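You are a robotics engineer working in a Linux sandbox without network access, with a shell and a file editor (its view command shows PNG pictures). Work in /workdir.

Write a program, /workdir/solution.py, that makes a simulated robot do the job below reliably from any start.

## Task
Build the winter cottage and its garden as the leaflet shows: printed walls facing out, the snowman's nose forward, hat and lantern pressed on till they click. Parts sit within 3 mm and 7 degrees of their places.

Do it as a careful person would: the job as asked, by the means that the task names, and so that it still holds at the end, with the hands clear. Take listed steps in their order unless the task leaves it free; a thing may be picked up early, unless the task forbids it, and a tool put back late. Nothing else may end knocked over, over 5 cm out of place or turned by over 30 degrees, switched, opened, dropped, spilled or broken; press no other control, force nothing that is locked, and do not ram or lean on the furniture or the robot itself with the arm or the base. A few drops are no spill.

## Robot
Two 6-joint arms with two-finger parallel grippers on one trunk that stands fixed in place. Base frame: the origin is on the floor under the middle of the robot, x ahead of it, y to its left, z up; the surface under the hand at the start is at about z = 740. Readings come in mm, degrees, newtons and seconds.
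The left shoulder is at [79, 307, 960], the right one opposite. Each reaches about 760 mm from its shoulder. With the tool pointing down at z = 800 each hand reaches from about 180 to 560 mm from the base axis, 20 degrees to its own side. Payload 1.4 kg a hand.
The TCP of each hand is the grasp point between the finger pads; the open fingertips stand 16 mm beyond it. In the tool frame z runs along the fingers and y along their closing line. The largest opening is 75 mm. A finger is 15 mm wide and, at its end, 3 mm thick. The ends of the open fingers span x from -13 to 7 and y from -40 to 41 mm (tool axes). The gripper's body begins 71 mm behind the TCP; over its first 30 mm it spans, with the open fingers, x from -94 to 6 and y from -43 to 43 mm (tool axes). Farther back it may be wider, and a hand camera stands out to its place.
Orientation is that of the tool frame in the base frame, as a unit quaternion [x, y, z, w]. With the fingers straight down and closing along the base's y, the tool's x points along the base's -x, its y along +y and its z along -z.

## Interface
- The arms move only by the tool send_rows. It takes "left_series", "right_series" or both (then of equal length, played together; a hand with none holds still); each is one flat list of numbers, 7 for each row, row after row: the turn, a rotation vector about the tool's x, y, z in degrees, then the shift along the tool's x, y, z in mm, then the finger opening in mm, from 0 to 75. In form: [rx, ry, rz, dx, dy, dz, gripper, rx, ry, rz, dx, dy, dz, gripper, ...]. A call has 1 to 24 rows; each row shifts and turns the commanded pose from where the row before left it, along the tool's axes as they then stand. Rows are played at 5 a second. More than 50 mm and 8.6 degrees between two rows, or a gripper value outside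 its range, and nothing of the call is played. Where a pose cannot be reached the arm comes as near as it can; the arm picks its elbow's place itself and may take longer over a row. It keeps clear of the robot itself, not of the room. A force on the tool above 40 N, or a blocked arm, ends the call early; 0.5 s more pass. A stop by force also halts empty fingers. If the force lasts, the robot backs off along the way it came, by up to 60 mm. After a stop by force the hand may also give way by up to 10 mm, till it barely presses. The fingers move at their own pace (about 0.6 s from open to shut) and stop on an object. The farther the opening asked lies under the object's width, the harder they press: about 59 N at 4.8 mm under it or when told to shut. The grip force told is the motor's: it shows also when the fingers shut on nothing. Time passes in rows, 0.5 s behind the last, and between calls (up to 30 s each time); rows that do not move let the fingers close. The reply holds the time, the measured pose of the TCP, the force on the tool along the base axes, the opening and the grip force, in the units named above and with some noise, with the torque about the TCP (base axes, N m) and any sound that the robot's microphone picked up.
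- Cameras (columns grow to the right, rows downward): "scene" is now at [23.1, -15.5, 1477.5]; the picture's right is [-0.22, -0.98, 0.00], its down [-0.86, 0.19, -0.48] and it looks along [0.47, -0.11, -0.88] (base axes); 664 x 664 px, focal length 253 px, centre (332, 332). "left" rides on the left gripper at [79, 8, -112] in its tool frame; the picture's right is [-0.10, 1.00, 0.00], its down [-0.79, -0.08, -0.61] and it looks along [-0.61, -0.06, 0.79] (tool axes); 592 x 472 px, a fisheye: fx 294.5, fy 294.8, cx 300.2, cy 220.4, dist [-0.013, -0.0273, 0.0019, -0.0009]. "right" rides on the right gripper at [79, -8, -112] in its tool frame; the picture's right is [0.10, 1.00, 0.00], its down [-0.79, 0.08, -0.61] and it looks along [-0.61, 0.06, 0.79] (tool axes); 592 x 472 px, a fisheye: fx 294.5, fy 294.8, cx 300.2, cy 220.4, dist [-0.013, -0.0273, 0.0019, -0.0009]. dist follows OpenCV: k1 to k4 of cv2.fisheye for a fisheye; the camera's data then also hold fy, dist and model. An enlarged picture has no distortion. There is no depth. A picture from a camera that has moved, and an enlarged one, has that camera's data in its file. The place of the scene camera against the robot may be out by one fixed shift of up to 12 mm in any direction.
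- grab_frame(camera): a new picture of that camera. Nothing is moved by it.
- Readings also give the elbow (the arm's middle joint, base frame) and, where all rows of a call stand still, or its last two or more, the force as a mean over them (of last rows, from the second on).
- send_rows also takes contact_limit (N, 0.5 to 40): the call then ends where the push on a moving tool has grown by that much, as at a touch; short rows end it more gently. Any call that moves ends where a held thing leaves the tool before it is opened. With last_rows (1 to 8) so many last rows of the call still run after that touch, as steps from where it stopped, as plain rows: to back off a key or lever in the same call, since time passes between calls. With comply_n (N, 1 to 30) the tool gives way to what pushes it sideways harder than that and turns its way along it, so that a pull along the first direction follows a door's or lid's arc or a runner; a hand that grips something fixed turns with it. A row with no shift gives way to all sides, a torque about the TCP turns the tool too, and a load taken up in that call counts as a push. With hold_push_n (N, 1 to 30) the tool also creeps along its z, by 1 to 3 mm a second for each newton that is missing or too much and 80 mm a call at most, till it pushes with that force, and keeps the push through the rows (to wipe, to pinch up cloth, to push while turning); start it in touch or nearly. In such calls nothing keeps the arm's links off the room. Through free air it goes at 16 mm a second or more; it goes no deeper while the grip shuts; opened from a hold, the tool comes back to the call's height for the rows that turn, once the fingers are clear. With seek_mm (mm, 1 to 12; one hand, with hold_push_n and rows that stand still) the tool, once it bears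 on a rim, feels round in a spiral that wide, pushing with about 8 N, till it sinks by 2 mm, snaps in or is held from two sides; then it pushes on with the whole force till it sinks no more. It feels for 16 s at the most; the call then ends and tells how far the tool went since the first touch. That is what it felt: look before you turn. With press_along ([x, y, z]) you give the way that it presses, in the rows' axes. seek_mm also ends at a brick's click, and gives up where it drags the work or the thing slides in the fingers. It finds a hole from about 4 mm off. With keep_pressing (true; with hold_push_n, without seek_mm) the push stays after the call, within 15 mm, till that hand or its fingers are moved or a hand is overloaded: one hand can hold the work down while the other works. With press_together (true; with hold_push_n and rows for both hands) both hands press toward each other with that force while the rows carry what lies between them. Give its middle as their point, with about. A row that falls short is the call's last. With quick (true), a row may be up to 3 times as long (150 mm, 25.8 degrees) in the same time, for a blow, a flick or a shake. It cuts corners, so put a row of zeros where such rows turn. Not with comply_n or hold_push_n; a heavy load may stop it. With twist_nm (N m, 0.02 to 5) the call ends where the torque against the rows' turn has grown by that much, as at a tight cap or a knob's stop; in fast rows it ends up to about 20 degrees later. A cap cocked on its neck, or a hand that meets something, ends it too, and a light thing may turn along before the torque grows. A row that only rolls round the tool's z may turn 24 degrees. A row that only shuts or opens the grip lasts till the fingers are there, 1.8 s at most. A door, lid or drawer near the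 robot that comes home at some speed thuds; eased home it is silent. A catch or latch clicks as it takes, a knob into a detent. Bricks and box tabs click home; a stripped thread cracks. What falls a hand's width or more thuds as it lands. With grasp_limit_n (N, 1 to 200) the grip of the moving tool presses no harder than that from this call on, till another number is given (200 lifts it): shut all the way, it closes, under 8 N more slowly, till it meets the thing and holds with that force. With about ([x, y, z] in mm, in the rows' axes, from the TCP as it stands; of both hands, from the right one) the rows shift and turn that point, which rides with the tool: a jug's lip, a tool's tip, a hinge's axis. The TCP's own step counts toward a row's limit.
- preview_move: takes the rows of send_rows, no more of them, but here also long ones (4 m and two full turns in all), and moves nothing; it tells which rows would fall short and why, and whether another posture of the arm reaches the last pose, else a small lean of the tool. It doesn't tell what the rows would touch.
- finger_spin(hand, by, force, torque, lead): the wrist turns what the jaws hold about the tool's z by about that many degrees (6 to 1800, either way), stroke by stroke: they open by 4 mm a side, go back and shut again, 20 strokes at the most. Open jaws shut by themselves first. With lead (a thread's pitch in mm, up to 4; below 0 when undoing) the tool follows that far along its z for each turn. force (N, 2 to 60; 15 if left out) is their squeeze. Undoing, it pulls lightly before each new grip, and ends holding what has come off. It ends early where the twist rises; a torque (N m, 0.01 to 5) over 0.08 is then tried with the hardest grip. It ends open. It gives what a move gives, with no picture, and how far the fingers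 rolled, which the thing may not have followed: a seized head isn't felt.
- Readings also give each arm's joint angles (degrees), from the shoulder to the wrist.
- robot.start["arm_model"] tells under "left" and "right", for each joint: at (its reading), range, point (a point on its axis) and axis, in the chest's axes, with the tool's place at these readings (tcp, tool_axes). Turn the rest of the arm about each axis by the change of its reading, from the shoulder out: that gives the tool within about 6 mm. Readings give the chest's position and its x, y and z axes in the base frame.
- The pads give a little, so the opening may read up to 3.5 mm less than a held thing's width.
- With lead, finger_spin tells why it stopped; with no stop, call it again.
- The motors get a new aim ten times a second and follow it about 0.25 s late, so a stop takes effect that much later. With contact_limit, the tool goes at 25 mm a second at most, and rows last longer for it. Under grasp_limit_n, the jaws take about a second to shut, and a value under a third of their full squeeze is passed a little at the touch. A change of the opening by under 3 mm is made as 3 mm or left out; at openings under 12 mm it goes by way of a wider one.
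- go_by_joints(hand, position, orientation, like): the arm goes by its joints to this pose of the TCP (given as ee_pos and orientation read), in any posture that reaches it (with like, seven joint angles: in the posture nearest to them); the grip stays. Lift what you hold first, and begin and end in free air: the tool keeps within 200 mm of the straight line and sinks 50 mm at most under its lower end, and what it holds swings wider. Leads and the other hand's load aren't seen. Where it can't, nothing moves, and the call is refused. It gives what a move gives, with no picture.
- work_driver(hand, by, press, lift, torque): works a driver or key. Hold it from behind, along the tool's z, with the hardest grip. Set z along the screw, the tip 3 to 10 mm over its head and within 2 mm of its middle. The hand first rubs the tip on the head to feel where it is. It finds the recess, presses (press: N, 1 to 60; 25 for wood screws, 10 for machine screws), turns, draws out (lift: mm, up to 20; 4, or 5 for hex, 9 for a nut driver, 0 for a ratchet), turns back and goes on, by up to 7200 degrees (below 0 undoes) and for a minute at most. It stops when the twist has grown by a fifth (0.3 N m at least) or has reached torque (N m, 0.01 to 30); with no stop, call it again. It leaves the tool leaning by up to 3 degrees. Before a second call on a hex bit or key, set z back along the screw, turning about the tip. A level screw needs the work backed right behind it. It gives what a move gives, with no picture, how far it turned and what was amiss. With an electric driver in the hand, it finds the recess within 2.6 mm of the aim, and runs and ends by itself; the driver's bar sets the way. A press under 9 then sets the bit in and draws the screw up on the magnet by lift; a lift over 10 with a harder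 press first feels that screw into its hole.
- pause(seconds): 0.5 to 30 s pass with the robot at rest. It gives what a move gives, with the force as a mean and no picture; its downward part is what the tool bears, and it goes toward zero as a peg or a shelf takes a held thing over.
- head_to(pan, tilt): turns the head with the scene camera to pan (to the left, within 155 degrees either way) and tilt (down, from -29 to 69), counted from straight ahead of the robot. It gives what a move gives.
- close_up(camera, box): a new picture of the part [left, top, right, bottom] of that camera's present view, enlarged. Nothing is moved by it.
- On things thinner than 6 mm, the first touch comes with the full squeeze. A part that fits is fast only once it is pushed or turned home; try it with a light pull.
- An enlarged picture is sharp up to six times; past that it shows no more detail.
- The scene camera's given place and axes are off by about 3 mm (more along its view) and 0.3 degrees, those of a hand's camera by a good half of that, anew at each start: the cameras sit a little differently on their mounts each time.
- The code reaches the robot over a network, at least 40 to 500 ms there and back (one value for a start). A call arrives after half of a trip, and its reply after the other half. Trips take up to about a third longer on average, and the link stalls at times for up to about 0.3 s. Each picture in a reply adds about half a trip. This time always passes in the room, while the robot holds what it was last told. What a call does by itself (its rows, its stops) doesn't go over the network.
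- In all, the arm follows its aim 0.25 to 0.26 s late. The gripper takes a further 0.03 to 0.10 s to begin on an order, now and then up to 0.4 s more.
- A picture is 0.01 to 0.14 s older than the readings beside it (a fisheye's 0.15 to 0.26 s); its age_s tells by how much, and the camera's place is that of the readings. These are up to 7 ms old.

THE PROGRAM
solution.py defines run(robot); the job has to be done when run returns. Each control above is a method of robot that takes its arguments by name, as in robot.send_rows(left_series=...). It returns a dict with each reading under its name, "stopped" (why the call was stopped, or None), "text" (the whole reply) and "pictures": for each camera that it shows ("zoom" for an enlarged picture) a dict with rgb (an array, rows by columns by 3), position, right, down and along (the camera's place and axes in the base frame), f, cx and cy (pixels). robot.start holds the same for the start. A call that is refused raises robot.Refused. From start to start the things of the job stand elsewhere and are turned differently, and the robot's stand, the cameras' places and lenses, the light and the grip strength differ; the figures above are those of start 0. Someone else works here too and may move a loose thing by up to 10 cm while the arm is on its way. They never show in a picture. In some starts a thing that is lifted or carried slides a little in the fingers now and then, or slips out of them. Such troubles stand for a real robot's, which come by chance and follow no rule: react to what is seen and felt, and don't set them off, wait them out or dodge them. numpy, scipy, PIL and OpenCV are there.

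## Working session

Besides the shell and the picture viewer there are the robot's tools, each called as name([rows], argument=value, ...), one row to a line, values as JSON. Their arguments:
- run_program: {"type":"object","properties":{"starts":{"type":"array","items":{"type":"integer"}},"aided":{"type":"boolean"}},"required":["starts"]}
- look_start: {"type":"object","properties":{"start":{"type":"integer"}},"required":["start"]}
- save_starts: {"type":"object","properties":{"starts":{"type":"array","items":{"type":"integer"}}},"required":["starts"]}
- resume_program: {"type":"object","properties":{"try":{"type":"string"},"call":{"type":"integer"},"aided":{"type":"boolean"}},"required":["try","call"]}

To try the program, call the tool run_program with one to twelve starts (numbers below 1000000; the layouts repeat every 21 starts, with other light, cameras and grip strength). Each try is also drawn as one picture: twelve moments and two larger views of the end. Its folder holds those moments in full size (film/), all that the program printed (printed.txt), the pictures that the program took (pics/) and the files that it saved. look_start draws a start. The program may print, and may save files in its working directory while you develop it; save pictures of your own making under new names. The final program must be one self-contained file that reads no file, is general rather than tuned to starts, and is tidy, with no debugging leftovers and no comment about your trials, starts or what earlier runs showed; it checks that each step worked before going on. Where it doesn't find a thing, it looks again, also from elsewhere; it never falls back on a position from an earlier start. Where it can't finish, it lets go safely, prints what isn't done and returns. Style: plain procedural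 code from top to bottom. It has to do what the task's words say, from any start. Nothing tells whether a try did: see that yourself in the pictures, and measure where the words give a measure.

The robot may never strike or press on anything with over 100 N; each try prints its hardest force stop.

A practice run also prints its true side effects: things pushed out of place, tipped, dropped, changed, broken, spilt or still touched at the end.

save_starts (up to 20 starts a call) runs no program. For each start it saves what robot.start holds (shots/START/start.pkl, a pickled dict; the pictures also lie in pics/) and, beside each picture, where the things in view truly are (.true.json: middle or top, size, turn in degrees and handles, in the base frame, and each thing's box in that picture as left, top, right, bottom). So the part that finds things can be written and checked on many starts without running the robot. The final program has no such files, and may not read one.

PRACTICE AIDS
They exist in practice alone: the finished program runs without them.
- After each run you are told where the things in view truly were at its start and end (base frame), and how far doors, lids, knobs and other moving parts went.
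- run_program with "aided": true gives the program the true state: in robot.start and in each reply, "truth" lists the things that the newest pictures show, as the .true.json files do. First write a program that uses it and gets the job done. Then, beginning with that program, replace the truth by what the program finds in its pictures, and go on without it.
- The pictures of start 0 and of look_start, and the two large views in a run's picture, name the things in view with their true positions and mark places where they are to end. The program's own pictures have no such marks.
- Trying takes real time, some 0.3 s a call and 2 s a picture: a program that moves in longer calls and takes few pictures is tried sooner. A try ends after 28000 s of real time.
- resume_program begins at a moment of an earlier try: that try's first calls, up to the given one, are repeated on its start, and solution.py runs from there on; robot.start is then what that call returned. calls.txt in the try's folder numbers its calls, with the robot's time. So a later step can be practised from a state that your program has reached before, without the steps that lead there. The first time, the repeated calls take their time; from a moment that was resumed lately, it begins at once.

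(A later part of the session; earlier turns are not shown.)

```bash
cd /workdir/dev; cat look.py act.py
```

```text
# ---------------------------------------------------------------- looking

def zoom_box(lens, points, least):
    uv = project(lens, points)
    half = np.clip((uv.max(0) - uv.min(0)).max() / 2, least, 200)
    middle = np.clip((uv.max(0) + uv.min(0)) / 2, half, np.array(lens["rgb"].shape[1::-1]) - half)
    return [int(n) for n in np.hstack([middle - half, middle + half])]


def hand_view(cell, arm, points=None):
    """What a hand's camera sees: all of it, or enlarged round these points."""
    hand, T = arm["hand"], camera_pose(arm)
    if points is None:
        picture = cell["robot"].grab_frame(camera=hand)["pictures"][hand]
    else:
        box = zoom_box(dict(arm["lens"], T=T), points, 50)
        picture = cell["robot"].close_up(camera=hand, box=box)["pictures"]["zoom"]
    view = dict(make_view(picture), T=T)
    if "wood" in arm:
        view["wood"] = arm["wood"]
    return view


def hand_screens(cell, arm, with_load=True):
    T = tool_pose(arm)
    screens = [(hand_shape(arm["hand"], arm["width"] + 0.5), T, 1.5)]
    if arm["holds"] and with_load:
        thing = cell["things"][arm["holds"]]
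        screens.append((thing["form"], T @ thing["grip"], 2.0))
    return screens


def around(form, T, margin):
    """Points that span a shape with a margin."""
    low, high = form["corners"].min(0) - margin, form["corners"].max(0) + margin
    return apply(T, box(*np.stack([low, high], 1).ravel()))


def move_board(cell, name, T):
    """Gives a board a new pose, and with it all that stands in it."""
    change = T @ inv(cell["things"][name]["T"])
    for other, thing in standing(cell).items():
        if other == name or thing["on"] == name:
            thing["T"] = change @ thing["T"]


def board_marks(cell, arm, name):
    """The edges that show where a board is: its own, and those of the parts that wait in the rack or the holder."""
    members = [other for other, thing in standing(cell).items() if other == name or name != "base" and thing["on"] == name]
    screens = screens_of(cell, members, 1.5) + hand_screens(cell, arm)
    back = inv(cell["things"][name]["T"])
    members = [(cell["things"][other]["form"], back @ cell["things"][other]["T"]) for other in members]

    def marks(view, T):
        placed = [(form, T @ P, -0.2) for form, P in members]
        return np.vstack([visible_marks(form, P, view["T"][:3, 3], screens + placed[:k] + placed[k + 1:])
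                          for k, (form, P, _) in enumerate(placed)])
    return marks


def sight_board(cell, arm, views, name, pivot):
    """Finds a board in the hand's pictures, and shares what is amiss between the board and the arm's errors."""
    board, marks = cell["things"][name], board_marks(cell, arm, name)
    for shift, angle in ((0.25, 0.05) if name == "base" else (1.2, 0.4), (10, 3)):
        own = spread((shift, shift, 0.15), (0.05, 0.05, angle))
        before = camera_doubt(arm, pivot) + own
        found = fit(views, marks, board["T"], pivot, 2 * before)
        trace_board(name, found, arm, views, marks, pivot)
        if found["share"] > 0.55 and found["count"] > 30 and found["surprise"] < 3.5:
            break
    else:
        return False
    for last in (False, True):
        if last:
            found = fit(views, marks, board["T"], pivot, before, False)
        doubt = arm["doubt"]
        learn_errors(arm, pivot, own, found)
        arm["doubt"] = arm["doubt"] if last else doubt
        T = shifted(board["T"], pivot, own @ np.linalg.solve(before, found["twist"]))
        move_board(cell, name, pose(turn("z", heading(T)), (T[0, 3], T[1, 3], TABLE + BOARDS[name])))
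        for view in views:
            view["T"] = camera_pose(arm)
    return True


def sight_thing(cell, arm, view, name, T, doubt):
    """Fits a standing thing to a hand's picture, starting at T."""
    form = cell["things"][name]["form"]
    screens = screens_of(cell, [name]) + hand_screens(cell, arm)
    found = fit_shape([view], form, T, doubt, screens)
    found["colour"] = colour_match(view, form, found["T"], screens)[0]
    trace(name, found, [view], form, found["T"], screens)
    return found


def sight_part(cell, arm, name):
    """Looks at a part from the hand over it and corrects its place. Tells whether it is about where it was thought."""
    thing, wide = cell["things"][name], hand_view(cell, arm)
    form = thing["form"]
    if thing["on"] in BOARDS:
        if not sight_board(cell, arm, [wide], thing["on"], thing["T"][:3, 3]):
            return False
        T, doubt = thing["T"], spread(0.5, (0.5, 0.5, 0.3) if thing["kind"] in FLAT else 1)
    else:
        screens = screens_of(cell, [name]) + hand_screens(cell, arm)
        score, T = match_near(wide, form, [thing["T"]], 9, screens)
        say("near", name, round(score, 2), (T - thing["T"])[:3, 3])
        if score < 0.2:
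            return False
        T = match_near(wide, form, [T], 2.4, screens)[1]
        spin = 0.1 if thing["kind"] in ROUND and abs(T[2, 2]) > 0.99 else 6
        doubt = spread((1, 1, 0.2), (0.3, 0.3, spin)) + 0.5 * camera_doubt(arm, apply(T, form["centre"]))
    found = sight_thing(cell, arm, hand_view(cell, arm, around(form, T, 8)), name, T, doubt)
    if found["share"] < 0.35:
        return False
    thing["T"] = found["T"]
    return True


def sight_load(cell, arm, views, doubt):
    """Fits the held part to the hand's pictures; doubt is given in mm and degrees along the tool's axes."""
    thing, T = cell["things"][arm["holds"]], tool_pose(arm)
    screens = screens_of(cell) + hand_screens(cell, arm, False)
    pinch = apply(T, (0, 0, GRIPS[thing["kind"]][1]))
    found = fit(views, lambda view, now: visible_marks(thing["form"], now, view["T"][:3, 3], screens),
                T @ thing["grip"], pinch, spread(*doubt, T[:3, :3]))
    found["colour"] = colour_match(views[-1], thing["form"], found["T"], screens)[0]
    trace("held " + arm["holds"], found, views, thing["form"], found["T"], screens)
    return found


def scene_views(cell):
    """The table as the head sees it with the arms out of the way: enlarged piece by piece, and whole."""
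    for arm in cell["arms"].values():
        park(cell, arm)
    wide = make_view(cell["robot"].grab_frame(camera="scene")["pictures"]["scene"])
    tiles = []
    for x in (580, 310):
        for y in (260, -60, -380):
            box = zoom_box(wide, [(x, y, 750)], 0.25 * wide["f"])
            tiles.append(make_view(cell["robot"].close_up(camera="scene", box=box)["pictures"]["zoom"]))
    views = mosaic(tiles), wide
    for view in views:
        view["T"] = cell["level"] @ view["T"]
    return views


def survey(cell):
    """Finds the boards, the leaflet and the loose parts. The base, level on the table, sets the frame for all."""
    view, wide = scene_views(cell)
    T = find_base(cell, view)
    if T is None:
        return False
    eye = view["T"][:3, 3]
    level = pose(turn("z", heading(T)), eye + (T[:3, 3] - eye) * (TABLE + BOARDS["base"] - eye[2]) / (T[2, 3] - eye[2]))
    cell["level"] = level @ inv(T)
    view["T"], wide["T"] = cell["level"] @ view["T"], cell["level"] @ wide["T"]
    add_thing(cell, "base", "base", level)
    find_rack(cell, view)
    find_holder(cell, view)
    find_leaflet(cell, wide)
    for name in ("roof", "green tree", "teal tree", "snowman body", "tea light", "gold tree", "snowman head",
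                 "lamp post", "lantern", "hat"):
        add_thing(cell, name, name, None)
        score, T, on = find_part(cell, view, name)
        if score > 0.2:
            cell["things"][name].update(T=T, on=on)
    sides = np.hstack([apply(thing["T"], thing["form"]["corners"])[:, 1] for thing in standing(cell).values()])
    cell["band"] = sides.min() - 25, sides.max() + 25
    return True


def calibrate(cell, arm):
    """Looks at the base from several postures, to learn how the arm's links stand off their motors."""
    base = cell["things"]["base"]["T"][:3, 3]
    bearing = np.degrees(np.arctan2(base[1] - 300 * SIDE[arm["hand"]], base[0] - 60))
    used = np.zeros((0, 6))
    poses = np.array([pose(R, base + (0, 0, 10) - far * R @ (-0.3, 0, 0.95) + turn("z", bearing) @ (ahead, aside, 0))
                      for spin in range(-120, 121, 30) for lean in (-15, 0, 15, 30) for roll in (-25, 0, 25)
                      for R in [turn("z", bearing + spin) @ turn("y", -lean) @ turn("x", roll) @ DOWN]
                      for far in (140, 190) for ahead in (-110, -40, 40) for aside in (-70, 70)])
    costs = pose_costs(arm, lifted(poses, -30), 75, room_maps(cell))
    poses, costs = poses[costs < 4], costs[costs < 4]
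    joints = inverse(arm["hand"], poses) / (15, 15, 20, 20, 20, 45)
    for k in range(5):
        worth = -costs if k == 0 else np.linalg.norm(joints[:, None] - used, axis=2).min(1) - 0.2 * costs
        used = np.vstack([used, joints[worth.argmax()]])
        travel(cell, arm, poses[worth.argmax()], 75)
        view = hand_view(cell, arm)
        if sight_board(cell, arm, [view], "base", base) and "wood" not in arm:
            arm["wood"] = wood_colour(view)
    return "wood" in arm


# ---------------------------------------------------------------- taking and setting down

DEPTHS = {"tea light": RECESS_DEPTH, "roof": 6, "snowman head": 24, "hat": 7, "lantern": 5.5}  # how far each goes in
PINNED = ("snowman head", "hat", "lantern")
GUESSES = [(0, 0), (0, 0), (0.9, 0), (-0.9, 0), (0, 0.8), (0, -0.8), (0, 0), (1.7, 0), (-1.7, 0), (0.8, 0.8),
           (-0.8, -0.8), (0.8, -0.8), (-0.8, 0.8), (0, 0)]
HOVER = 4.0


def load_of(cell, arm):
    return cell["things"][arm["holds"]]


def load_pose(cell, arm):
    return tool_pose(arm) @ load_of(cell, arm)["grip"]


def still_holds(cell, arm):
    """Whether the fingers are as far apart as the part is wide; if not, the part counts as lost."""
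    if arm["holds"] and arm["width"] < max(0.8, 0.6 * GRIPS[load_of(cell, arm)["kind"]][2] - 1.5):
        say("LOST", arm["holds"], arm["width"])
        load_of(cell, arm).update(last=load_pose(cell, arm), T=None, on=None)
        arm["holds"] = None
    return arm["holds"] is not None


def roomy_opening(cell, arm, name, tool, least):
    """How far the fingers can be opened round a part, with the tool at this pose."""
    maps, width = room_maps(cell, [name]), GRIPS[cell["things"][name]["kind"]][2]
    openings = width + np.arange(least, 18, 3)
    costs = [pose_costs(arm, tool[None], opening, maps)[0] - 0.1 * opening for opening in openings]
    return float(openings[np.argmin(costs)])


def take(cell, name, arm, tool):
    """Looks at a part from above, grips it and lifts it. Tells whether the hand then holds it."""
    thing = cell["things"][name]
    _, pad, width, squeeze = GRIPS[thing["kind"]]
    G, opening = inv(thing["T"]) @ tool, roomy_opening(cell, arm, name, tool, 11)
    top = apply(thing["T"], thing["form"]["corners"])[:, 2].max()
    travel(cell, arm, lifted(tool, max(top + 10 - apply(tool, (0, 0, 16))[2], 35)), opening)
    if not sight_part(cell, arm, name):
        thing.update(last=thing["T"], T=None)
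        return False
    tool = thing["T"] @ G
    high = tool_pose(arm)[2, 3] - tool[2, 3]
    over = lifted(tool, high - 6)
    follow(cell, arm, np.vstack([between(tool_pose(arm), over, eased(0)), between(over, tool, eased(high / 14))]))
    inch(cell, arm, tool, (0, 0, pad), 1.5)
    got = set_fingers(cell, arm, 0, grasp_limit_n=squeeze)
    say("gripped", name, got, DEV["last"][arm["hand"] + "_grip_force"])
    if not max(0.8, width - 6) < got < width + 3.5:
        set_fingers(cell, arm, opening)
        glide(cell, arm, lifted(tool_pose(arm), 30), 10)
        return False
    grip = inv(tool_pose(arm)) @ thing["T"]
    grip[1, 3] = inv(G)[1, 3]
    thing.update(grip=grip, on=arm["hand"])
    arm.update(holds=name, deeper=0.0)
    glide(cell, arm, lifted(tool_pose(arm), 18), 6)
    return still_holds(cell, arm)


def nearest_likeness(cell, arm, goal):
    """The goal, turned to where the hand can best set its load down."""
    thing = load_of(cell, arm)
    goals = goal @ likenesses(thing["kind"])
    costs = pose_costs(arm, goals @ inv(thing["grip"]), GRIPS[thing["kind"]][2] + 7, room_maps(cell))
    if not np.isfinite(costs.min()):
        costs = strain(arm, goals @ inv(thing["grip"]))
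    return goals[costs.argmin()]


def clear_rise(cell, form, goal):
    """How far over its goal a part is clear of everything."""
    points = apply(goal, form["skin"][:, :3])
    return (height_at(widened(height_map(cell), 4), points) - points[:, 2]).max()


def deepen(cell, arm, by):
    """Takes the held part to lie so many mm lower, along the camera's line of sight."""
    T = load_pose(cell, arm)
    ray = T[:3, 3] - camera_pose(arm)[:3, 3]
    load_of(cell, arm)["grip"] = inv(tool_pose(arm)) @ pose(None, -by * ray / min(ray[2], -60)) @ T


def look_at_both(cell, arm, goal, on, closely=True):
    """Finds the goal against the camera and, closely, the held part in the hand. Returns the goal, or None."""
    thing = load_of(cell, arm)
    views = [hand_view(cell, arm)]
    if closely:
        views.append(hand_view(cell, arm, np.vstack([around(thing["form"], T, 4) for T in (goal, load_pose(cell, arm))])))
    if on in cell["things"]:
        place = inv(cell["things"][on]["T"]) @ goal
        if not sight_board(cell, arm, views, on if on in BOARDS else "base", goal[:3, 3]):
            return None
        if closely and on not in BOARDS:
            found = sight_thing(cell, arm, views[1], on, cell["things"][on]["T"], spread((0.4, 0.4, 0.1), (0.1, 0.1, 0.01)))
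            cell["things"][on]["T"] = found["T"]
        goal = cell["things"][on]["T"] @ place
    for doubt in (((1.5, 1.5, 1.2), (1.5, 2.5, 1.5)), ((4, 2, 4), (3, 10, 3)))[:2 * closely]:
        found = sight_load(cell, arm, views[1:], doubt)
        if found["share"] > 0.45:
            thing["grip"] = inv(tool_pose(arm)) @ found["T"]
            deepen(cell, arm, arm["deeper"])
            break
    return goal


def goal_axes(cell, arm, goal):
    """The pose of the part's leading end at its goal, with y along the fingers' closing line and z up."""
    thing = load_of(cell, arm)
    across = (goal @ inv(thing["grip"]))[:3, 1] * (1, 1, 0)
    if thing["kind"] in FLAT:
        across = goal[:3, 1] * np.sign(across @ goal[:3, 1])
    across /= np.linalg.norm(across)
    end = (0, 0, -PEG_DEPTH if thing["kind"] in FLAT else 0)
    return pose(np.stack([np.cross(across, (0, 0, 1)), across, (0, 0, 1)], 1), apply(goal, end))


def off_goal(cell, arm, goal):
    """How far the held part's leading end is from its goal: along, across, up."""
    axes = goal_axes(cell, arm, goal)
    return (inv(axes) @ load_pose(cell, arm) @ inv(goal) @ axes)[:3, 3]


def tool_for(cell, arm, goal, row):
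    """The tool's pose, and the part's leading end in its axes, for a row.

    A row tells that end's place (along, across and up from its goal), and may add the part's tilt and roll.
    """
    axes, row = goal_axes(cell, arm, goal), np.hstack([row, 0, 0])
    tool = inv(axes) @ goal @ inv(load_of(cell, arm)["grip"])
    return axes @ pose(turn("y", row[3]) @ turn("x", row[4]), row[:3]) @ tool, inv(tool)[:3, 3]


def steer(cell, arm, goal, *stops):
    """Moves the held part from stop to stop: (row, steps to take, push in N by then). Returns where it then is."""
    poses, pushes = [tool_pose(arm)], [np.zeros(3)]
    for row, count, push in stops:
        T, spot = tool_for(cell, arm, goal, row)
        poses += list(between(poses[-1], T, np.arange(1, count + 1) / count, spot))
        pushes += list(np.linspace(pushes[-1], push, count + 1)[1:])
    follow(cell, arm, poses[1:], np.array(pushes[1:]) @ goal_axes(cell, arm, goal)[:3, :3].T, spot)
    off = off_goal(cell, arm, goal)
    say("steer to", np.round(stops[-1][0], 1), "off", off.round(1), DEV["last"][arm["hand"] + "_contact_force"], arm["width"])
    return off


def hover(cell, arm, goal, row):
    """Glides to where the shoulder alone will lower the held part to this row."""
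    T, spot = tool_for(cell, arm, goal, row)
    glide(cell, arm, stand(arm) @ forward(arm["hand"], on_arc(arm, joints_for(arm, T), spot, HOVER)), 6)


def dip(cell, arm, goal, row, within):
    """Lines the hovering part up over this row, and lowers it till it lands or is a little past it."""
    T, spot = tool_for(cell, arm, goal, row)
    inch(cell, arm, T, spot, within, HOVER)
    q, high = link_angles(arm), off_goal(cell, arm, goal)[2] - row[2] + 2
    play(cell, arm, [on_arc(arm, q, spot, -high * share) for share in (0.2, 0.45, 0.7, 1)],
         np.outer((0, 0, 0, 0.7), (0, 0, -1)), spot)
    say("dip to", np.round(row, 1), "off", off_goal(cell, arm, goal).round(1))
    return off_goal(cell, arm, goal)


def pass_gables(cell, arm, goal):
    """Lowers a side wall between the gables, one corner first. Tells whether it got between them."""
    for attempt, s in enumerate(slants(cell, arm, goal, [(-3 * s, 0, 60, 6 * s) for s in (1, -1)])[:, 3].tolist() * 3):
        s, back = np.sign(s), 3 + attempt // 2
        hover(cell, arm, goal, (-back * s, 0, 65, 6 * s))
        dip(cell, arm, goal, (-back * s, 0, 65, 6 * s), 1.0)
        off = steer(cell, arm, goal, ((-back * s, 0, 60, 6 * s), 2, (0, 0, 0)), ((0.3 * s, 0, 60, 6 * s), 3, (0.3 * s, 0, 0)),
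                    ((0.6 * s, 0, 53, 3.5 * s), 4, (0.3 * s, 0, 0)), ((0, 0, 47, 1.5 * s), 2, (0, 0, -0.5)))
        if off[2] < 52:
            steer(cell, arm, goal, ((0, 0, 22), 5, (0, 0, 0)))
            return True
        steer(cell, arm, goal, ((off[0], off[1], 70, 3 * s), 4, (0, 0, 0)))
    return False


def slants(cell, arm, goal, rows):
    """Those of these rows that leave the hand most room, the best first."""
    tools = np.array([tool_for(cell, arm, goal, row)[0] for row in rows])
    costs = pose_costs(arm, tools, arm["width"], room_maps(cell))
    order = np.argsort(costs, kind="stable")
    return np.array(rows, float)[order[costs[order] <= costs.min() + 4]]


def first_touch(cell, arm, goal, attempt):
    """The row at which a part is to touch: upright over its goal, or aslant and beside it, to be slid in."""
    kind = load_of(cell, arm)["kind"]
    depth = DEPTHS.get(kind, PEG_DEPTH)
    if kind in FLAT:
        tilt, back = (2, 1.2) if kind == "side wall" else (4, 2.5)
        rows = [(-back * s, -2.2 * side, depth + 0.13 + 0.35 * tilt, tilt * s, -5 * side)
                for s, side in ((1, 1), (-1, -1), (-1, 1), (1, -1))]
    elif kind in PINNED or kind == "roof" or attempt % 3 == 0:
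        return np.hstack([GUESSES[attempt if kind in PINNED else attempt // 3], depth, 0, 0])
    else:
        roll = 3.5 if kind == "tea light" else 5
        rows = [(0, -2 * side, depth + 0.9, 0, -roll * side) for side in (1, -1)]
    rows = slants(cell, arm, goal, rows)
    return rows[attempt % len(rows)]


def slide_in(cell, arm, goal, row, depth):
    """Slides a part that stands aslant beside its slot or hole across till it hooks in, then rights it."""
    along, across, rim, tilt, roll = row
    s, side = np.sign(tilt), -np.sign(across)
    return steer(cell, arm, goal, ((along, 1.5 * side, rim - 2, tilt, roll), 5, (0, 2.2 * side, -1.2)),
                 ((along, 0.3 * side, rim - 3.5, tilt, roll), 2, (0, 0.7 * side, -1.5)),
                 ((s, 0, rim - 3.5, tilt, roll / 2), 3, (1.5 * s, 0, -1.2)),
                 ((s, 0, depth - 5), 3, (s, 0, -1.2)), ((0, 0, depth - 6), 2, (0, 0, -1.5)))


def seat(cell, arm, goal, off):
    """Lowers a part that has gone in to the bottom, with a wiggle where it sticks. Returns its height then."""
    while off[2] > 9:
        before, off = off[2], steer(cell, arm, goal, ((0, 0, off[2] - 7), 3, (0, 0, -0.5)))
        if off[2] > before - 2:
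            break
    off = steer(cell, arm, goal, ((off[0] / 2, off[1] / 2, -2), 3, (0, 0, -2)), ((off[0] / 2, off[1] / 2, -2), 1, (0, 0, -3)))
    if off[2] > 1.5 and load_of(cell, arm)["kind"] not in ("hat", "lantern"):
        ways = [(1, 0), (0, 1), (-1, 0), (0, -1), (0.5, 0), (0, 0)]
        off = steer(cell, arm, goal, *[((x, y, -2, x, y), 2, (1.5 * x, 1.5 * y, -3.5)) for x, y in ways])
    return off[2]


def press_home(cell, arm, goal):
    """Presses the held part straight down, harder and harder, till it clicks. Tells whether it did."""
    for force in (12, 19, 25, 31):
        if not arm["snapped"]:
            x, y, _ = off_goal(cell, arm, goal)
            steer(cell, arm, goal, *[((x, y, -1), count, (0, 0, -push)) for count, push in ((7, force), (2, force), (4, 1))])
    return arm["snapped"]


def insert(cell, arm, goal, on):
    """Works the held part into its goal. Returns the goal as last seen if the part went in, else None."""
    kind = load_of(cell, arm)["kind"]
    depth = DEPTHS.get(kind, PEG_DEPTH)
    if kind == "side wall" and clear_rise(cell, cell["forms"][kind], goal) > 40 and not pass_gables(cell, arm, goal):
        return None
    arm["snapped"] = False
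    for attempt in range(len(GUESSES)):
        row = first_touch(cell, arm, goal, attempt)
        hover(cell, arm, goal, row)
        goal = look_at_both(cell, arm, goal, on, attempt > 0)
        if goal is None or not still_holds(cell, arm):
            return None
        off = dip(cell, arm, goal, row, 1.0 if row[4] else 0.5)
        if row[4]:
            off = slide_in(cell, arm, goal, row, depth)
        else:
            off = steer(cell, arm, goal, ((off[0], off[1], depth - 6), 3, (0, 0, -1)))
        if off[2] < depth - 2.6:
            high = seat(cell, arm, goal, off)
            if press_home(cell, arm, goal) if kind in ("hat", "lantern") else high < 2.5:
                say("IN", arm["holds"], "attempt", attempt, "high %.1f" % off_goal(cell, arm, goal)[2])
                return goal
        elif not row[4] and abs(off[2] - depth) < 4:
            by = 0.6 * (off[2] - depth + 0.4)
            arm["deeper"] += by
            deepen(cell, arm, by)
        off = off_goal(cell, arm, goal)
        steer(cell, arm, goal, ((off[0], off[1], depth + 6), 2 + int(abs(depth + 6 - off[2]) / 4), (0, 0, 0)))
        if not still_holds(cell, arm):
            return None
    return None


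def let_go(cell, arm, T, on):
    """Opens the fingers round the part, which now stands at T, and lifts them clear of it."""
    name, thing = arm["holds"], load_of(cell, arm)
    play(cell, arm, [link_angles(arm)] * 2, np.outer((1, 0), (0, 0, -1)))
    set_fingers(cell, arm, roomy_opening(cell, arm, name, tool_pose(arm), 8))
    thing.update(T=T, on=on)
    arm["holds"] = None
    top = apply(T, thing["form"]["corners"])[:, 2].max()
    glide(cell, arm, lifted(tool_pose(arm), max(top + 8 - apply(tool_pose(arm), (0, 0, 16))[2], 25)), 12)


def put(cell, arm, goal, on):
    """Carries the held part to its goal on a board, a pin or the table, and leaves it there. Tells whether it sits."""
    name, thing = arm["holds"], load_of(cell, arm)
    turned = nearest_likeness(cell, arm, goal)
    likeness_back = inv(turned) @ goal
    travel(cell, arm, lifted(turned, clear_rise(cell, thing["form"], turned) + 11) @ inv(thing["grip"]))
    if not still_holds(cell, arm):
        return False
    seen = look_at_both(cell, arm, turned, on)
    if seen is not None and on is None:
        hover(cell, arm, seen, (0, 0, 1))
        steer(cell, arm, seen, ((0, 0, -2), 4, (0, 0, -0.5)))
    elif seen is not None:
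        seen = insert(cell, arm, seen, on)
    if seen is None:
        say("GAVE UP", name)
        if arm["holds"]:
            steer(cell, arm, turned, ((0, 0, 0), 6, (0, 0, 0)))
            let_go(cell, arm, load_pose(cell, arm), None)
        return False
    goal = seen @ likeness_back
    let_go(cell, arm, goal, on if on in BOARDS or on is None else "base")
    found = sight_thing(cell, arm, hand_view(cell, arm, around(thing["form"], goal, 10)), name, goal,
                        spread((0.6, 0.6, 3), (1.5, 1.5, 4 if name == "snowman head" else 0.5)))
    say(truth(name.split()[0]))
    return True


def install(cell, name, on, place):
    """Brings a part to its place, by way of stopovers where need be. Tells whether it sits there."""
    thing = cell["things"][name]
    for _ in range(8):
        if thing["T"] is None and not search(cell, name):
            return False
        move = plan_move(cell, name, cell["things"][on]["T"] @ place)
        if move is None:
            say("NO PLAN", name)
            return False
        say("plan", name, move["hand"], move["on"], round(move["cost"], 1), inverse(move["hand"], move["tool"]).round())
        arm = cell["arms"][move["hand"]]
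        for other in cell["arms"].values():
            if other is not arm:
                park(cell, other)
        final = move["on"] == "goal"
        if take(cell, name, arm, move["tool"]):
            goal = cell["things"][on]["T"] @ place if final else move["to"]
            if put(cell, arm, goal, on if final else move["on"]) and final:
                return True
    return False


def search(cell, name):
    """Looks for a part whose place isn't known."""
    thing = cell["things"][name]
    view, _ = scene_views(cell)
    score, T, on = find_part(cell, view, name)
    say("search", name, score, T if T is None else T[:3, 3], on)
    if score > 0.2:
        thing.update(T=T, on=on)
    return score > 0.2


def begin(robot):
    cell = {"robot": robot, "forms": kit_shapes(), "things": {}, "grips": {}, "level": np.eye(4),
            "arms": {hand: new_arm(robot.start, hand) for hand in SIDE}}
    for arm in cell["arms"].values():
        sync_command(cell, arm)
    robot.head_to(pan=0, tilt=60)
    return cell
```

```bash
cd /workdir/dev; cat room.py plan.py dev.py e8.py lib.py build.py log.sh
```

```text
# ---------------------------------------------------------------- room for the hand

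MAP_CORNER, MAP_SIZE = np.array([0, -750]), (950, 1450)
CLOUDS = {}


def hand_cloud(hand, opening):
    """Points all over the hand and wrist, in the tool's axes."""
    key = hand, int(np.ceil(opening / 2))
    if key not in CLOUDS:
        pieces = [piece["corners"] for piece in hand_shape(hand, 2 * key[1])["solids"]]
        pieces += [box(70, 106, 8 * SIDE[hand] - 18, 8 * SIDE[hand] + 18, -138, -102),
                   np.vstack([ring(42, z, 8, (-44, 0)) for z in (-205, -145)])]
        CLOUDS[key] = np.vstack([np.vstack([corners, surface_points(corners, 5 if corners[:, 2].max() > 0 else 10)[:, :3]])
                                 for corners in pieces])
    return CLOUDS[key]


def at_trunk(points, margin):
    """Whether points lie at the robot's own trunk or the plate that carries its shoulders."""
    x, y, z = np.moveaxis(points, -1, 0)
    return (x < 158 + margin) & (np.abs(y) < 405 + margin) & (z > 878 - margin) & (z < 1020)


def relief(thing):
    """The top of a thing in mm over the table, on a grid of 1 mm: (where it lies on the map, heights)."""
    if thing.get("relief") is None or thing["relief"][0] is not thing["T"]:
        corners = apply(thing["T"], thing["form"]["corners"])[:, :2] - MAP_CORNER
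        low = np.clip(corners.min(0), 0, MAP_SIZE).astype(int)
        high = np.clip(corners.max(0) + 2, 0, MAP_SIZE).astype(int)
        x, y = np.meshgrid(*(np.arange(a, b, dtype=np.float32) + c for a, b, c in zip(low, high, MAP_CORNER)), indexing="ij")
        heights = np.zeros(x.shape, np.float32)
        for piece in thing["form"]["solids"]:
            normals = piece["normals"] @ thing["T"][:3, :3].T
            top, bottom = np.full(x.shape, np.inf), np.full(x.shape, -np.inf)
            for (nx, ny, nz), offset in zip(normals, piece["offsets"] - normals @ thing["T"][:3, 3] - 0.3):
                z = -(nx * x + ny * y + offset) / (nz if abs(nz) > 1e-6 else 1e-6)
                top, bottom = (np.minimum(top, z), bottom) if nz > -1e-6 else (top, np.maximum(bottom, z))
            heights = np.maximum(heights, np.where(top >= bottom, top - TABLE, 0))
        thing["relief"] = thing["T"], np.s_[low[0]:high[0], low[1]:high[1]], heights.clip(0, 235).round().astype(np.uint8)
    return thing["relief"][1:]


def height_map(cell, but=()):
    """The height of everything over the table; the neighbours' things at both sides count as a low wall."""
    heights = np.zeros(MAP_SIZE, np.uint8)
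    if "band" in cell:
        heights[:, :int(cell["band"][0] - MAP_CORNER[1])] = heights[:, int(cell["band"][1] - MAP_CORNER[1]):] = 38
    for thing in standing(cell, but).values():
        where, top = relief(thing)
        heights[where] = np.maximum(heights[where], top)
    return heights


def widened(heights, by):
    return cv2.dilate(heights, cv2.getStructuringElement(cv2.MORPH_ELLIPSE, (2 * by + 1,) * 2))


def height_at(heights, points):
    i, j = (np.clip(points[..., k] - MAP_CORNER[k] + 0.5, 0, MAP_SIZE[k] - 1).astype(np.int32) for k in (0, 1))
    return heights[i, j] + np.float32(TABLE)


def room_maps(cell, but=()):
    """Height maps with a growing gap kept round the parts; the first must never be entered."""
    heights = height_map(cell, but)
    boards = height_map(cell, [name for name in cell["things"] if name not in BOARDS])
    parts = np.where(heights > boards, heights, 0)
    return np.stack([np.maximum(widened(boards, gap), np.where(widened(parts, gap) > 0, widened(parts, gap) + gap, 0))
                     for gap in (2, 4, 7, 11)], -1)


def strain(arm, poses):
    """How awkward these tool poses are for the arm; infinite where it doesn't reach them with room to spare."""
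    places = wrist_place(arm["hand"], inv(stand(arm)) @ poses)
    q = joints_at(places) - arm["errors"][18:24]
    spare = np.minimum(q - JOINT_RANGE[:, 0], JOINT_RANGE[:, 1] - q) - (3, 3, 3, 9, 12, 5)
    spare[:, 2] = REACH - np.hypot(places[:, 1], np.maximum(np.abs(places[:, 2]), places[:, 2] + 15))
    cost = 3 * np.exp(-spare.clip(0) / 12).sum(1) + ((q[:, 4] - 90) / 60) ** 2 + 0.3 * (q[:, 5] / 90) ** 2
    return np.where((spare > 0).all(1) & (places[:, 1] > 90), cost, np.inf)


def pose_costs(arm, poses, opening, maps):
    """The cost of having the open hand at each pose, having come from above."""
    cost = strain(arm, poses)
    cloud = hand_cloud(arm["hand"], opening).astype(np.float32)
    for group in np.array_split(np.nonzero(np.isfinite(cost))[0], 1 + len(cost) // 400):
        T = poses[group].astype(np.float32)
        points = cloud @ T[:, :3, :3].transpose(0, 2, 1) + T[:, None, :3, 3]
        inside = (height_at(maps, points) + 0.5 > points[..., 2:]).any(1)
        points[..., 2] = np.where(points[..., 2] < 880, points[..., 2] + 50, points[..., 2])
        cost[group] += np.where(inside[:, 0] | at_trunk(points, 6).any(1), np.inf, inside[:, 1:] @ (3, 1.5, 0.5))
    return cost


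# ---------------------------------------------------------------- choosing grips

GRIPS = {  # heights on the part where it may be pinched, where along the fingers, its width there, the squeeze (N)
    "tea light": ([13.5], 11, 36, 20), "roof": ([66], 7, 18, 30),
    "window gable": ([55, 68], 4, 3, 40), "door gable": ([55, 68], 4, 3, 40), "side wall": ([42], 4, 3, 40),
    "fence": ([17], 6, 3, 40), "gate post": ([30], 6, 12, 30),
    "green tree": ([33], 13, 29, 15), "teal tree": ([29], 13, 26, 15), "gold tree": ([26], 13, 23, 15),
    "snowman body": ([25.5], 9, 28.6, 25), "lamp post": ([23], 11, 10.4, 30),
    "snowman head": ([8.5], 11.5, 22, 25), "hat": ([9.5], 11.5, 14, 40), "lantern": ([4.5], 12, 15, 40)}
FLAT = WALLS + ("fence",)
PEG_DEPTH, RECESS_DEPTH = 10.0, 4.0


def likenesses(kind):
    """The turns about its own z that leave a part looking the same."""
    count = 36 if kind in ROUND else {"gate post": 4, "fence": 2, "roof": 2}.get(kind, 1)
    return np.array([pose(turn("z", 360 * k / count)) for k in range(count)])


def grips_of(cell, kind):
    """The tool poses in which a part may be held, in the part's axes, and how much each is disliked."""
    if kind not in cell["grips"]:
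        heights, pad, width, _ = GRIPS[kind]
        form, solids = cell["forms"][kind], hand_shape("right", width + 3)["solids"]
        spins = range(0, 360 // len(likenesses(kind)), 90 if kind == "roof" else 180)
        if kind == "snowman head":
            spins = (70, 80, 90, 100, 110, 250, 270, 290)
        poses, costs = [], []
        for spin in spins:
            for lean in range(-75, 76, 5) if kind in FLAT else range(-130, 131, 10 if kind == "snowman head" else 5):
                for height in heights:
                    R = turn("z", spin) @ turn("y", -lean) @ DOWN
                    G = pose(R, (0, 0, height) - pad * R[:, 2])
                    if (distance_to(solids, apply(inv(G), form["skin"][:, :3])) > 0).all():
                        poses.append(G)
                        nose = 6 * (R[1, 0] > 0) + 5 * R[0, 0] ** 2 if kind == "snowman head" else 0
                        costs.append(min((lean / 22) ** 2, 4 + abs(lean) / 22) + 0.3 * heights.index(height) + nose)
        cell["grips"][kind] = np.array(poses), np.array(costs)
    return cell["grips"][kind]


def grip_costs(cell, kind, T, opening, maps, grips):
    """For each hand and grip, the least cost of holding a part that stands at T, and the tool's pose for it."""
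    poses = T @ likenesses(kind) @ grips[:, None]
    costs = np.array([pose_costs(cell["arms"][hand], poses.reshape(-1, 4, 4), opening, maps).reshape(poses.shape[:2])
                      for hand in SIDE])
    return costs.min(2), poses[np.arange(len(grips)), costs.argmin(2)]


def free_spots(cell, name, count):
    """Places on the table, in reach of both hands where possible, with room all round for a part."""
    heights = height_map(cell, [name])
    room = cv2.distanceTransform((heights == 0).astype(np.uint8), cv2.DIST_L2, 3)
    points = grid(230, 520, -420, 300, 10, TABLE).reshape(-1, 3)
    room = height_at(room, points) - TABLE - cell["things"][name]["form"]["radius"] * 0.8
    worth = np.where(room > 12, np.minimum(room, 45) - 0.08 * np.hypot(points[:, 0] - 340, points[:, 1]), -np.inf)
    spots = []
    while len(spots) < count and np.isfinite(worth.max()):
        spots.append(points[worth.argmax()])
        worth[np.linalg.norm(points - spots[-1], axis=1) < 70] = -np.inf
    return spots


def stopovers(cell, name):
    """Where a part may be put down for a new grip: (pose, the board that it then stands in)."""
    things = cell["things"]
    form, kind = things[name]["form"], things[name]["kind"]
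    if kind in FLAT:
        slots = [(things["base"]["T"] @ pose(turn("z", a), (x, y, 0)), "base") for x, y, a in SLOTS.values()]
        slots += [(things["rack"]["T"] @ pose(None, (x, y, 0)), "rack") for x, y in RACK_SLOTS]
        heights = height_map(cell, [name])
        return [(T @ pose(turn("z", a)), on) for T, on in slots for a in (0, 180)[:2 // len(likenesses(kind))]
                if (height_at(heights, apply(T, grid(-41, 41, -2, 2, 2))) < T[2, 3] + 2).all()]
    found = []
    for spot in free_spots(cell, name, 4):
        for k, (a, b) in enumerate(RESTS[kind][2]):
            T = at_rest(form, turn("x", a) @ turn("y", b), TABLE)
            T[:2, 3] -= apply(T, form["centre"])[:2]
            yaws = [0] if kind in ROUND and abs(T[2, 2]) > 0.99 else range(0, 360, 30)
            found += [(pose(turn("z", yaw), spot * (1, 1, 0)) @ T, None) for yaw in yaws]
    return found


def plan_move(cell, name, goal):
    """The first leg of the cheapest way to bring a part to its goal, with stopovers if need be, or None."""
    thing = cell["things"][name]
    kind, maps = thing["kind"], room_maps(cell, [name])
    grips, dislike = grips_of(cell, kind)
    wide, narrow = GRIPS[kind][2] + 11, GRIPS[kind][2] + 7
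    take, tools = grip_costs(cell, kind, thing["T"], wide, maps, grips)
    onward = grip_costs(cell, kind, goal, narrow, maps, grips)[0] + dislike
    stops, target = [(goal, "goal")], np.zeros(take.shape, int)
    if (take + onward).min() > 16 and np.isfinite(take).any():
        stops += stopovers(cell, name)
        rests = np.array([grip_costs(cell, kind, T, wide, maps, grips)[0] for T, _ in stops[1:]]).reshape((-1,) + take.shape)
        risks = np.array([10 if T[2, 2] > 0.99 else 14 for T, _ in stops[1:]])
        for _ in range(3 if len(rests) else 0):
            through = rests + dislike + ((rests + onward).min((1, 2)) + risks)[:, None, None]
            target = np.where(through.min(0) < onward, through.argmin(0) + 1, target)
            onward = np.minimum(onward, through.min(0))
    best = np.unravel_index((take + onward).argmin(), take.shape)
    if not np.isfinite((take + onward)[best]):
        return None
    T, on = stops[target[best]]
    return {"hand": list(SIDE)[best[0]], "tool": tools[best], "to": T, "on": on, "cost": (take + onward)[best]}


def building_steps():
    """The parts in the leaflet's order: (name, what it sits on, its pose on that)."""
    def slot(name):
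        x, y, angle = SLOTS[name]
        return "base", pose(turn("z", angle), (x, y, 0))

    steps = [("tea light", "base", pose(None, RECESS + (-RECESS_DEPTH,))),
             ("window gable",) + slot("back"), ("door gable",) + slot("door"),
             ("side wall 1",) + slot("right"), ("side wall 2",) + slot("left"),
             ("roof", "base", pose(None, RECESS + (49.1,)))]
    steps += [(name, "base", pose(None, HOLES[name] + (-PEG_DEPTH,)))
              for name in ("green tree", "teal tree", "gold tree", "snowman body", "lamp post")]
    steps += [("lantern", "lamp post", pose(None, (0, 0, 64.5))), ("snowman head", "snowman body", pose(None, (0, 0, 39.5))),
              ("hat", "snowman body", pose(None, (0, 0, 56.5)))]
    steps += [("gate post %d" % (k + 1), "base", pose(None, place + (-PEG_DEPTH,))) for k, place in enumerate(GATE)]
    fences = ("far right", "far left", "front right", "front left")
    return steps + [("fence %d" % (k + 1),) + slot(place) for k, place in enumerate(fences)]


# ---------------------------------------------------------------- DEV ONLY
import pickle, time, copy, sys, os
np.set_printoptions(precision=2, suppress=True, linewidth=200)
DEV = {"n": 0, "t": 0.0, "pics": 0, "truth": None, "log": []}


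class Spy:
    def __init__(s, robot):
        s.robot = robot; s.Refused = robot.Refused; s.start = robot.start

    def __getattr__(s, name):
        f = getattr(s.robot, name)

        def call(**k):
            r = f(**k)
            DEV["n"] += 1
            DEV["pics"] += len(r.get("pictures", {}))
            DEV["t"] = r.get("t", DEV["t"])
            if r.get("truth"): DEV["truth"] = r["truth"]
            DEV["last"] = r if "t" in r else DEV.get("last")
            if r.get("stopped"): say("STOPPED", r["stopped"])
            for line in r["text"].split("\n"):
                if any(w in line for w in ("sound", "click", "thud", "heard")): say("TEXT", line)
            return r
        return call


def say(*a):
    with open("log.txt", "a") as f: print("[%d %.0fs]" % (DEV["n"], DEV["t"]), *a, file=f)


def trace(tag, found, views, form, T, screens):
    say("fit %-18s share %.2f n %d col %.2f surprise %.1f d" % (tag, found["share"], found["count"], found.get("colour", 0), found["surprise"]),
        found["twist"][:3].round(1), np.degrees(found["twist"][3:]).round(1), "sd", np.sqrt(np.diag(found["cov"])[:3]).round(2))
    view = views[-1]
    im = view["rgb"].astype(np.uint8)[..., ::-1].copy()
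    for u, v in project(view, visible_marks(form, T, view["T"][:3, 3], screens)[:, :3]):
        if 0 <= u < im.shape[1] - 1 and 0 <= v < im.shape[0] - 1: cv2.circle(im, (int(u * 8), int(v * 8)), 7, (0, 255, 0), -1, cv2.LINE_AA, 3)
    cv2.putText(im, "%d %s %.2f" % (DEV["n"], tag, found["share"]), (5, 22), 0, 0.7, (255, 0, 255), 2)
    cv2.imwrite("fit_%04d_%s.jpg" % (DEV["n"], tag.replace(" ", "_")), im, [cv2.IMWRITE_JPEG_QUALITY, 88])
    DEV["log"].append({"n": DEV["n"], "tag": tag, "T": T, "cam": view["T"], "share": found["share"], "pic": DEV["pics"], "screens": [(t[1], t[2]) for t in screens[-2:]]})


def trace_board(tag, found, arm, views, marks, pivot):
    say("fit %-18s share %.2f n %d surprise %.1f d" % (tag, found["share"], found["count"], found["surprise"]),
        found["twist"][:3].round(1), np.degrees(found["twist"][3:]).round(1))
    DEV["log"].append({"n": DEV["n"], "tag": "board " + tag, "hand": arm["hand"], "q": arm["q"], "way": arm["way"], "seat": arm["seat"], "holds": arm["holds"],
                       "cam": views[0]["T"], "T": found["T"], "cov": found["cov"], "pivot": pivot, "share": found["share"], "twist": found["twist"], "pic": DEV["pics"]})
    if found["share"] > 0.7 and not SAVE_BASE: return
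    view = views[0]
    im = view["rgb"].astype(np.uint8)[..., ::-1].copy()
    for u, v in project(view, marks(view, found["T"])[:, :3]):
        if 0 <= u < im.shape[1] - 1 and 0 <= v < im.shape[0] - 1: cv2.circle(im, (int(u * 8), int(v * 8)), 5, (0, 255, 0), -1, cv2.LINE_AA, 3)
    cv2.imwrite("fit_%04d_%s.jpg" % (DEV["n"], tag), im, [cv2.IMWRITE_JPEG_QUALITY, 88])


def trace_miss(arm, T):
    d = tool_pose(arm) @ inv(T)
    say("miss", (tool_pose(arm)[:3, 3] - T[:3, 3]).round(1), np.degrees(rotvec(d[:3, :3])).round(1))


def trace_inch(arm, miss):
    extra = ()
    if "asked" in arm: extra = ("asked", arm.pop("asked").round(2), "got", (arm["q"] - DEV["q0"]).round(2))
    DEV["q0"] = arm["q"]
    say("inch %.2f" % np.linalg.norm(miss), miss.round(1), *extra)


def checkpoint(cell, tag):
    state = {k: v for k, v in cell.items() if k not in ("robot", "forms", "grips")}
    state["things"] = {n: {k: v for k, v in t.items() if k not in ("form", "relief")} for n, t in cell["things"].items()}
    state["arms"] = {h: dict(a, lens=dict(a["lens"], rgb=np.broadcast_to(0, a["lens"]["rgb"].shape).shape)) for h, a in cell["arms"].items()}
    cell["robot"].pause(seconds=0.5)
    state["t"] = DEV["t"]
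    pickle.dump(state, open("cp_%d.pkl" % DEV["n"], "wb"))
    pickle.dump(DEV["log"], open("fits.pkl", "wb"))
    say("CHECKPOINT", tag, "cpu %.0f" % time.process_time())


def restore(robot, path, n):
    cell = pickle.load(open(path, "rb"))
    cell.update(robot=robot, forms=kit_shapes(), grips={})
    for t in cell["things"].values(): t["form"] = cell["forms"][t["kind"]]
    for a in cell["arms"].values(): a["lens"]["rgb"] = np.zeros(a["lens"]["rgb"], np.uint8)
    DEV["n"] = n
    return cell


def truth(word):
    return [{k: t[k] for k in ("name", "centre", "yaw", "tilt", "foot_top_z")} for t in DEV["truth"] or [] if word in t["name"]]


def which_start(robot):
    d = pickle.load(open("/workdir/dev/starts.pkl", "rb"))
    v = robot.start["right_ee_pos"] + robot.start["left_ee_pos"] + robot.start["head pan, tilt"]
    return min(d, key=lambda i: np.abs(np.array(d[i]) - v).sum())


def run(robot):
    import traceback
    try:
        experiment(Spy(robot))
    except Exception:
        say("CRASH", traceback.format_exc().split("solution.py")[-1][:400])
        open("crash.txt", "w").write(traceback.format_exc())

def experiment(robot):
    names = [s[0] for s in building_steps()]
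    if RESUME:
        cell = restore(robot, *RESUME)
    else:
        cell = begin(robot)
        cell["only"] = {13: names[:6], 16: names[6:9] + names[14:18]}.get(which_start(robot), names[9:14])
        survey(cell)
        for arm in cell["arms"].values():
            calibrate(cell, arm)
            park(cell, arm)
    for name, on, place in building_steps():
        if cell["things"][name]["done"] or name not in cell["only"]: continue
        checkpoint(cell, name)
        ok = install(cell, name, on, place)
        cell["things"][name]["done"] = True
        say("RESULT", name, ok)
        if not ok and name in ("lamp post", "snowman body"): break
    for arm in cell["arms"].values():
        park(cell, arm)
    checkpoint(cell, "end")
import json,glob,pickle,os
_d='/workdir/dev/'
for _f in ['head','kin','geo','vis','shapes','find','survey','arm','room','plan','look','act','dev']:
    exec(compile(open(_d+_f+'.py').read(),_d+_f+'.py','exec'))
np.set_printoptions(precision=2,suppress=True,linewidth=170)
def load(fn):
    p=json.load(open(fn.replace('.png','.json')))
    p['rgb']=cv2.imread(fn)[...,::-1].copy()
    return p
def draw(view,marks,S=2,col=(0,255,0),im=None):
    if im is None: im=cv2.resize(view['rgb'].astype(np.uint8)[...,::-1],None,fx=S,fy=S,interpolation=cv2.INTER_CUBIC)
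    uv=(project(view,marks[:,:3])+0.5)*S-0.5
    for u,v in uv:
        if 0<=u<im.shape[1]-1 and 0<=v<im.shape[0]-1: im[int(v+.5),int(u+.5)]=col
    return im
def runpics(run):
    """pair log entries with their picture files"""
    L=pickle.load(open(run+'/log.pkl','rb'))
    fs=[f for f in sorted(glob.glob(run+'/pics/*.png')) if not os.path.basename(f).startswith('000')]
    out=[];k=0;last=None
    for tag,r,c in L:
        if 'right_ee_pos' in r: last=r
        for cam in r['pictures']:
            while True:
                p=load(fs[k]);k+=1
                if np.allclose(p['position'],r['pictures'][cam]['position']) and fs[k-1].endswith(cam+'.png'): break
            out.append((tag,cam,p,last,c,fs[k-1]))
    return out
def rectify(v,O,ax,up,x0,x1,z0,z1,S,grid=10,gamma=0.7):
    a=np.arange(x0,x1,1/S);z=np.arange(z1,z0,-1/S);A,Z=np.meshgrid(a,z)
    X=np.array(O,float)+A[...,None]*np.array(ax,float)+Z[...,None]*np.array(up,float)
    im=sample(v['rgb'],project(v,X));im=(255*(im/255)**gamma).astype(np.uint8)[...,::-1].copy()
    for t in range(-200,200,grid):
        y=int((z1-t)*S);x=int((t-x0)*S)
        cv2.putText(im,str(t),(0,y),0,0.3,(0,255,255));cv2.putText(im,str(t),(x,im.shape[0]-2),0,0.3,(0,255,255))
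        for u in range(-200,200,grid): cv2.circle(im,(int((u-x0)*S),y),1,(0,255,0),-1)
    return im
def hcat(ims):
    H=max(i.shape[0] for i in ims)
    return np.hstack([np.pad(i,((0,H-i.shape[0]),(0,0),(0,0))) for i in ims])
def vcat(ims):
    W=max(i.shape[1] for i in ims)
    return np.vstack([np.pad(i,((0,0),(0,W-i.shape[1]),(0,0))) for i in ims])
def layout(i):
    d={}
    for c in ['scene','left','right']:
        for th in json.load(open(f'/workdir/shots/{i}/pics/000_{c}.true.json'))['things']:
            d[(th['name'],tuple(th['centre']))]=th
    return list(d.values())
def survey_views(i):
    d=glob.glob(f'/workdir/runs/0[01][04]_start{i}')[0]
    return mosaic([make_view(load(f)) for f in sorted(glob.glob(d+'/pics/*zoom.png'))]),make_view(load(sorted(glob.glob(d+'/pics/*scene.png'))[-1]))
import sys,glob
# build.py experiment.py [run_folder call]
parts=['head','kin','geo','vis','shapes','find','survey','arm','room','plan','look','act','dev']
s=''.join(open('/workdir/dev/%s.py'%p).read() for p in parts)
s+='\nSAVE_BASE = %s\n'%('-b' in sys.argv)
a=[x for x in sys.argv[1:] if not x.startswith('-')]
s+='RESUME = %r\n'%(('/workdir/runs/%s/cp_%s.pkl'%(a[1],a[2]),int(a[2])) if len(a)>1 else None,)
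s+=open('/workdir/dev/'+a[0]).read()
compile(s,'solution.py','exec')
open('/workdir/solution.py','w').write(s)
#!/bin/bash
# log.sh run from to [pattern]
grep -v "\[{\|\] \[\]" /workdir/runs/$1/log.txt | awk -v a=$2 -v b=$3 '{n=substr($1,2)+0; if(n>=a&&n<=b)print}' | cut -c1-170 | sed 's/  */ /g; s/steer to/st/; s/surprise/su/; s/share/sh/; s/\[ /[/g; s/ \]/]/g; s/^\[\([0-9]*\) [0-9]*s\]/\1/; s/ sd \[.*//' | grep -E "${4:-.}"
```

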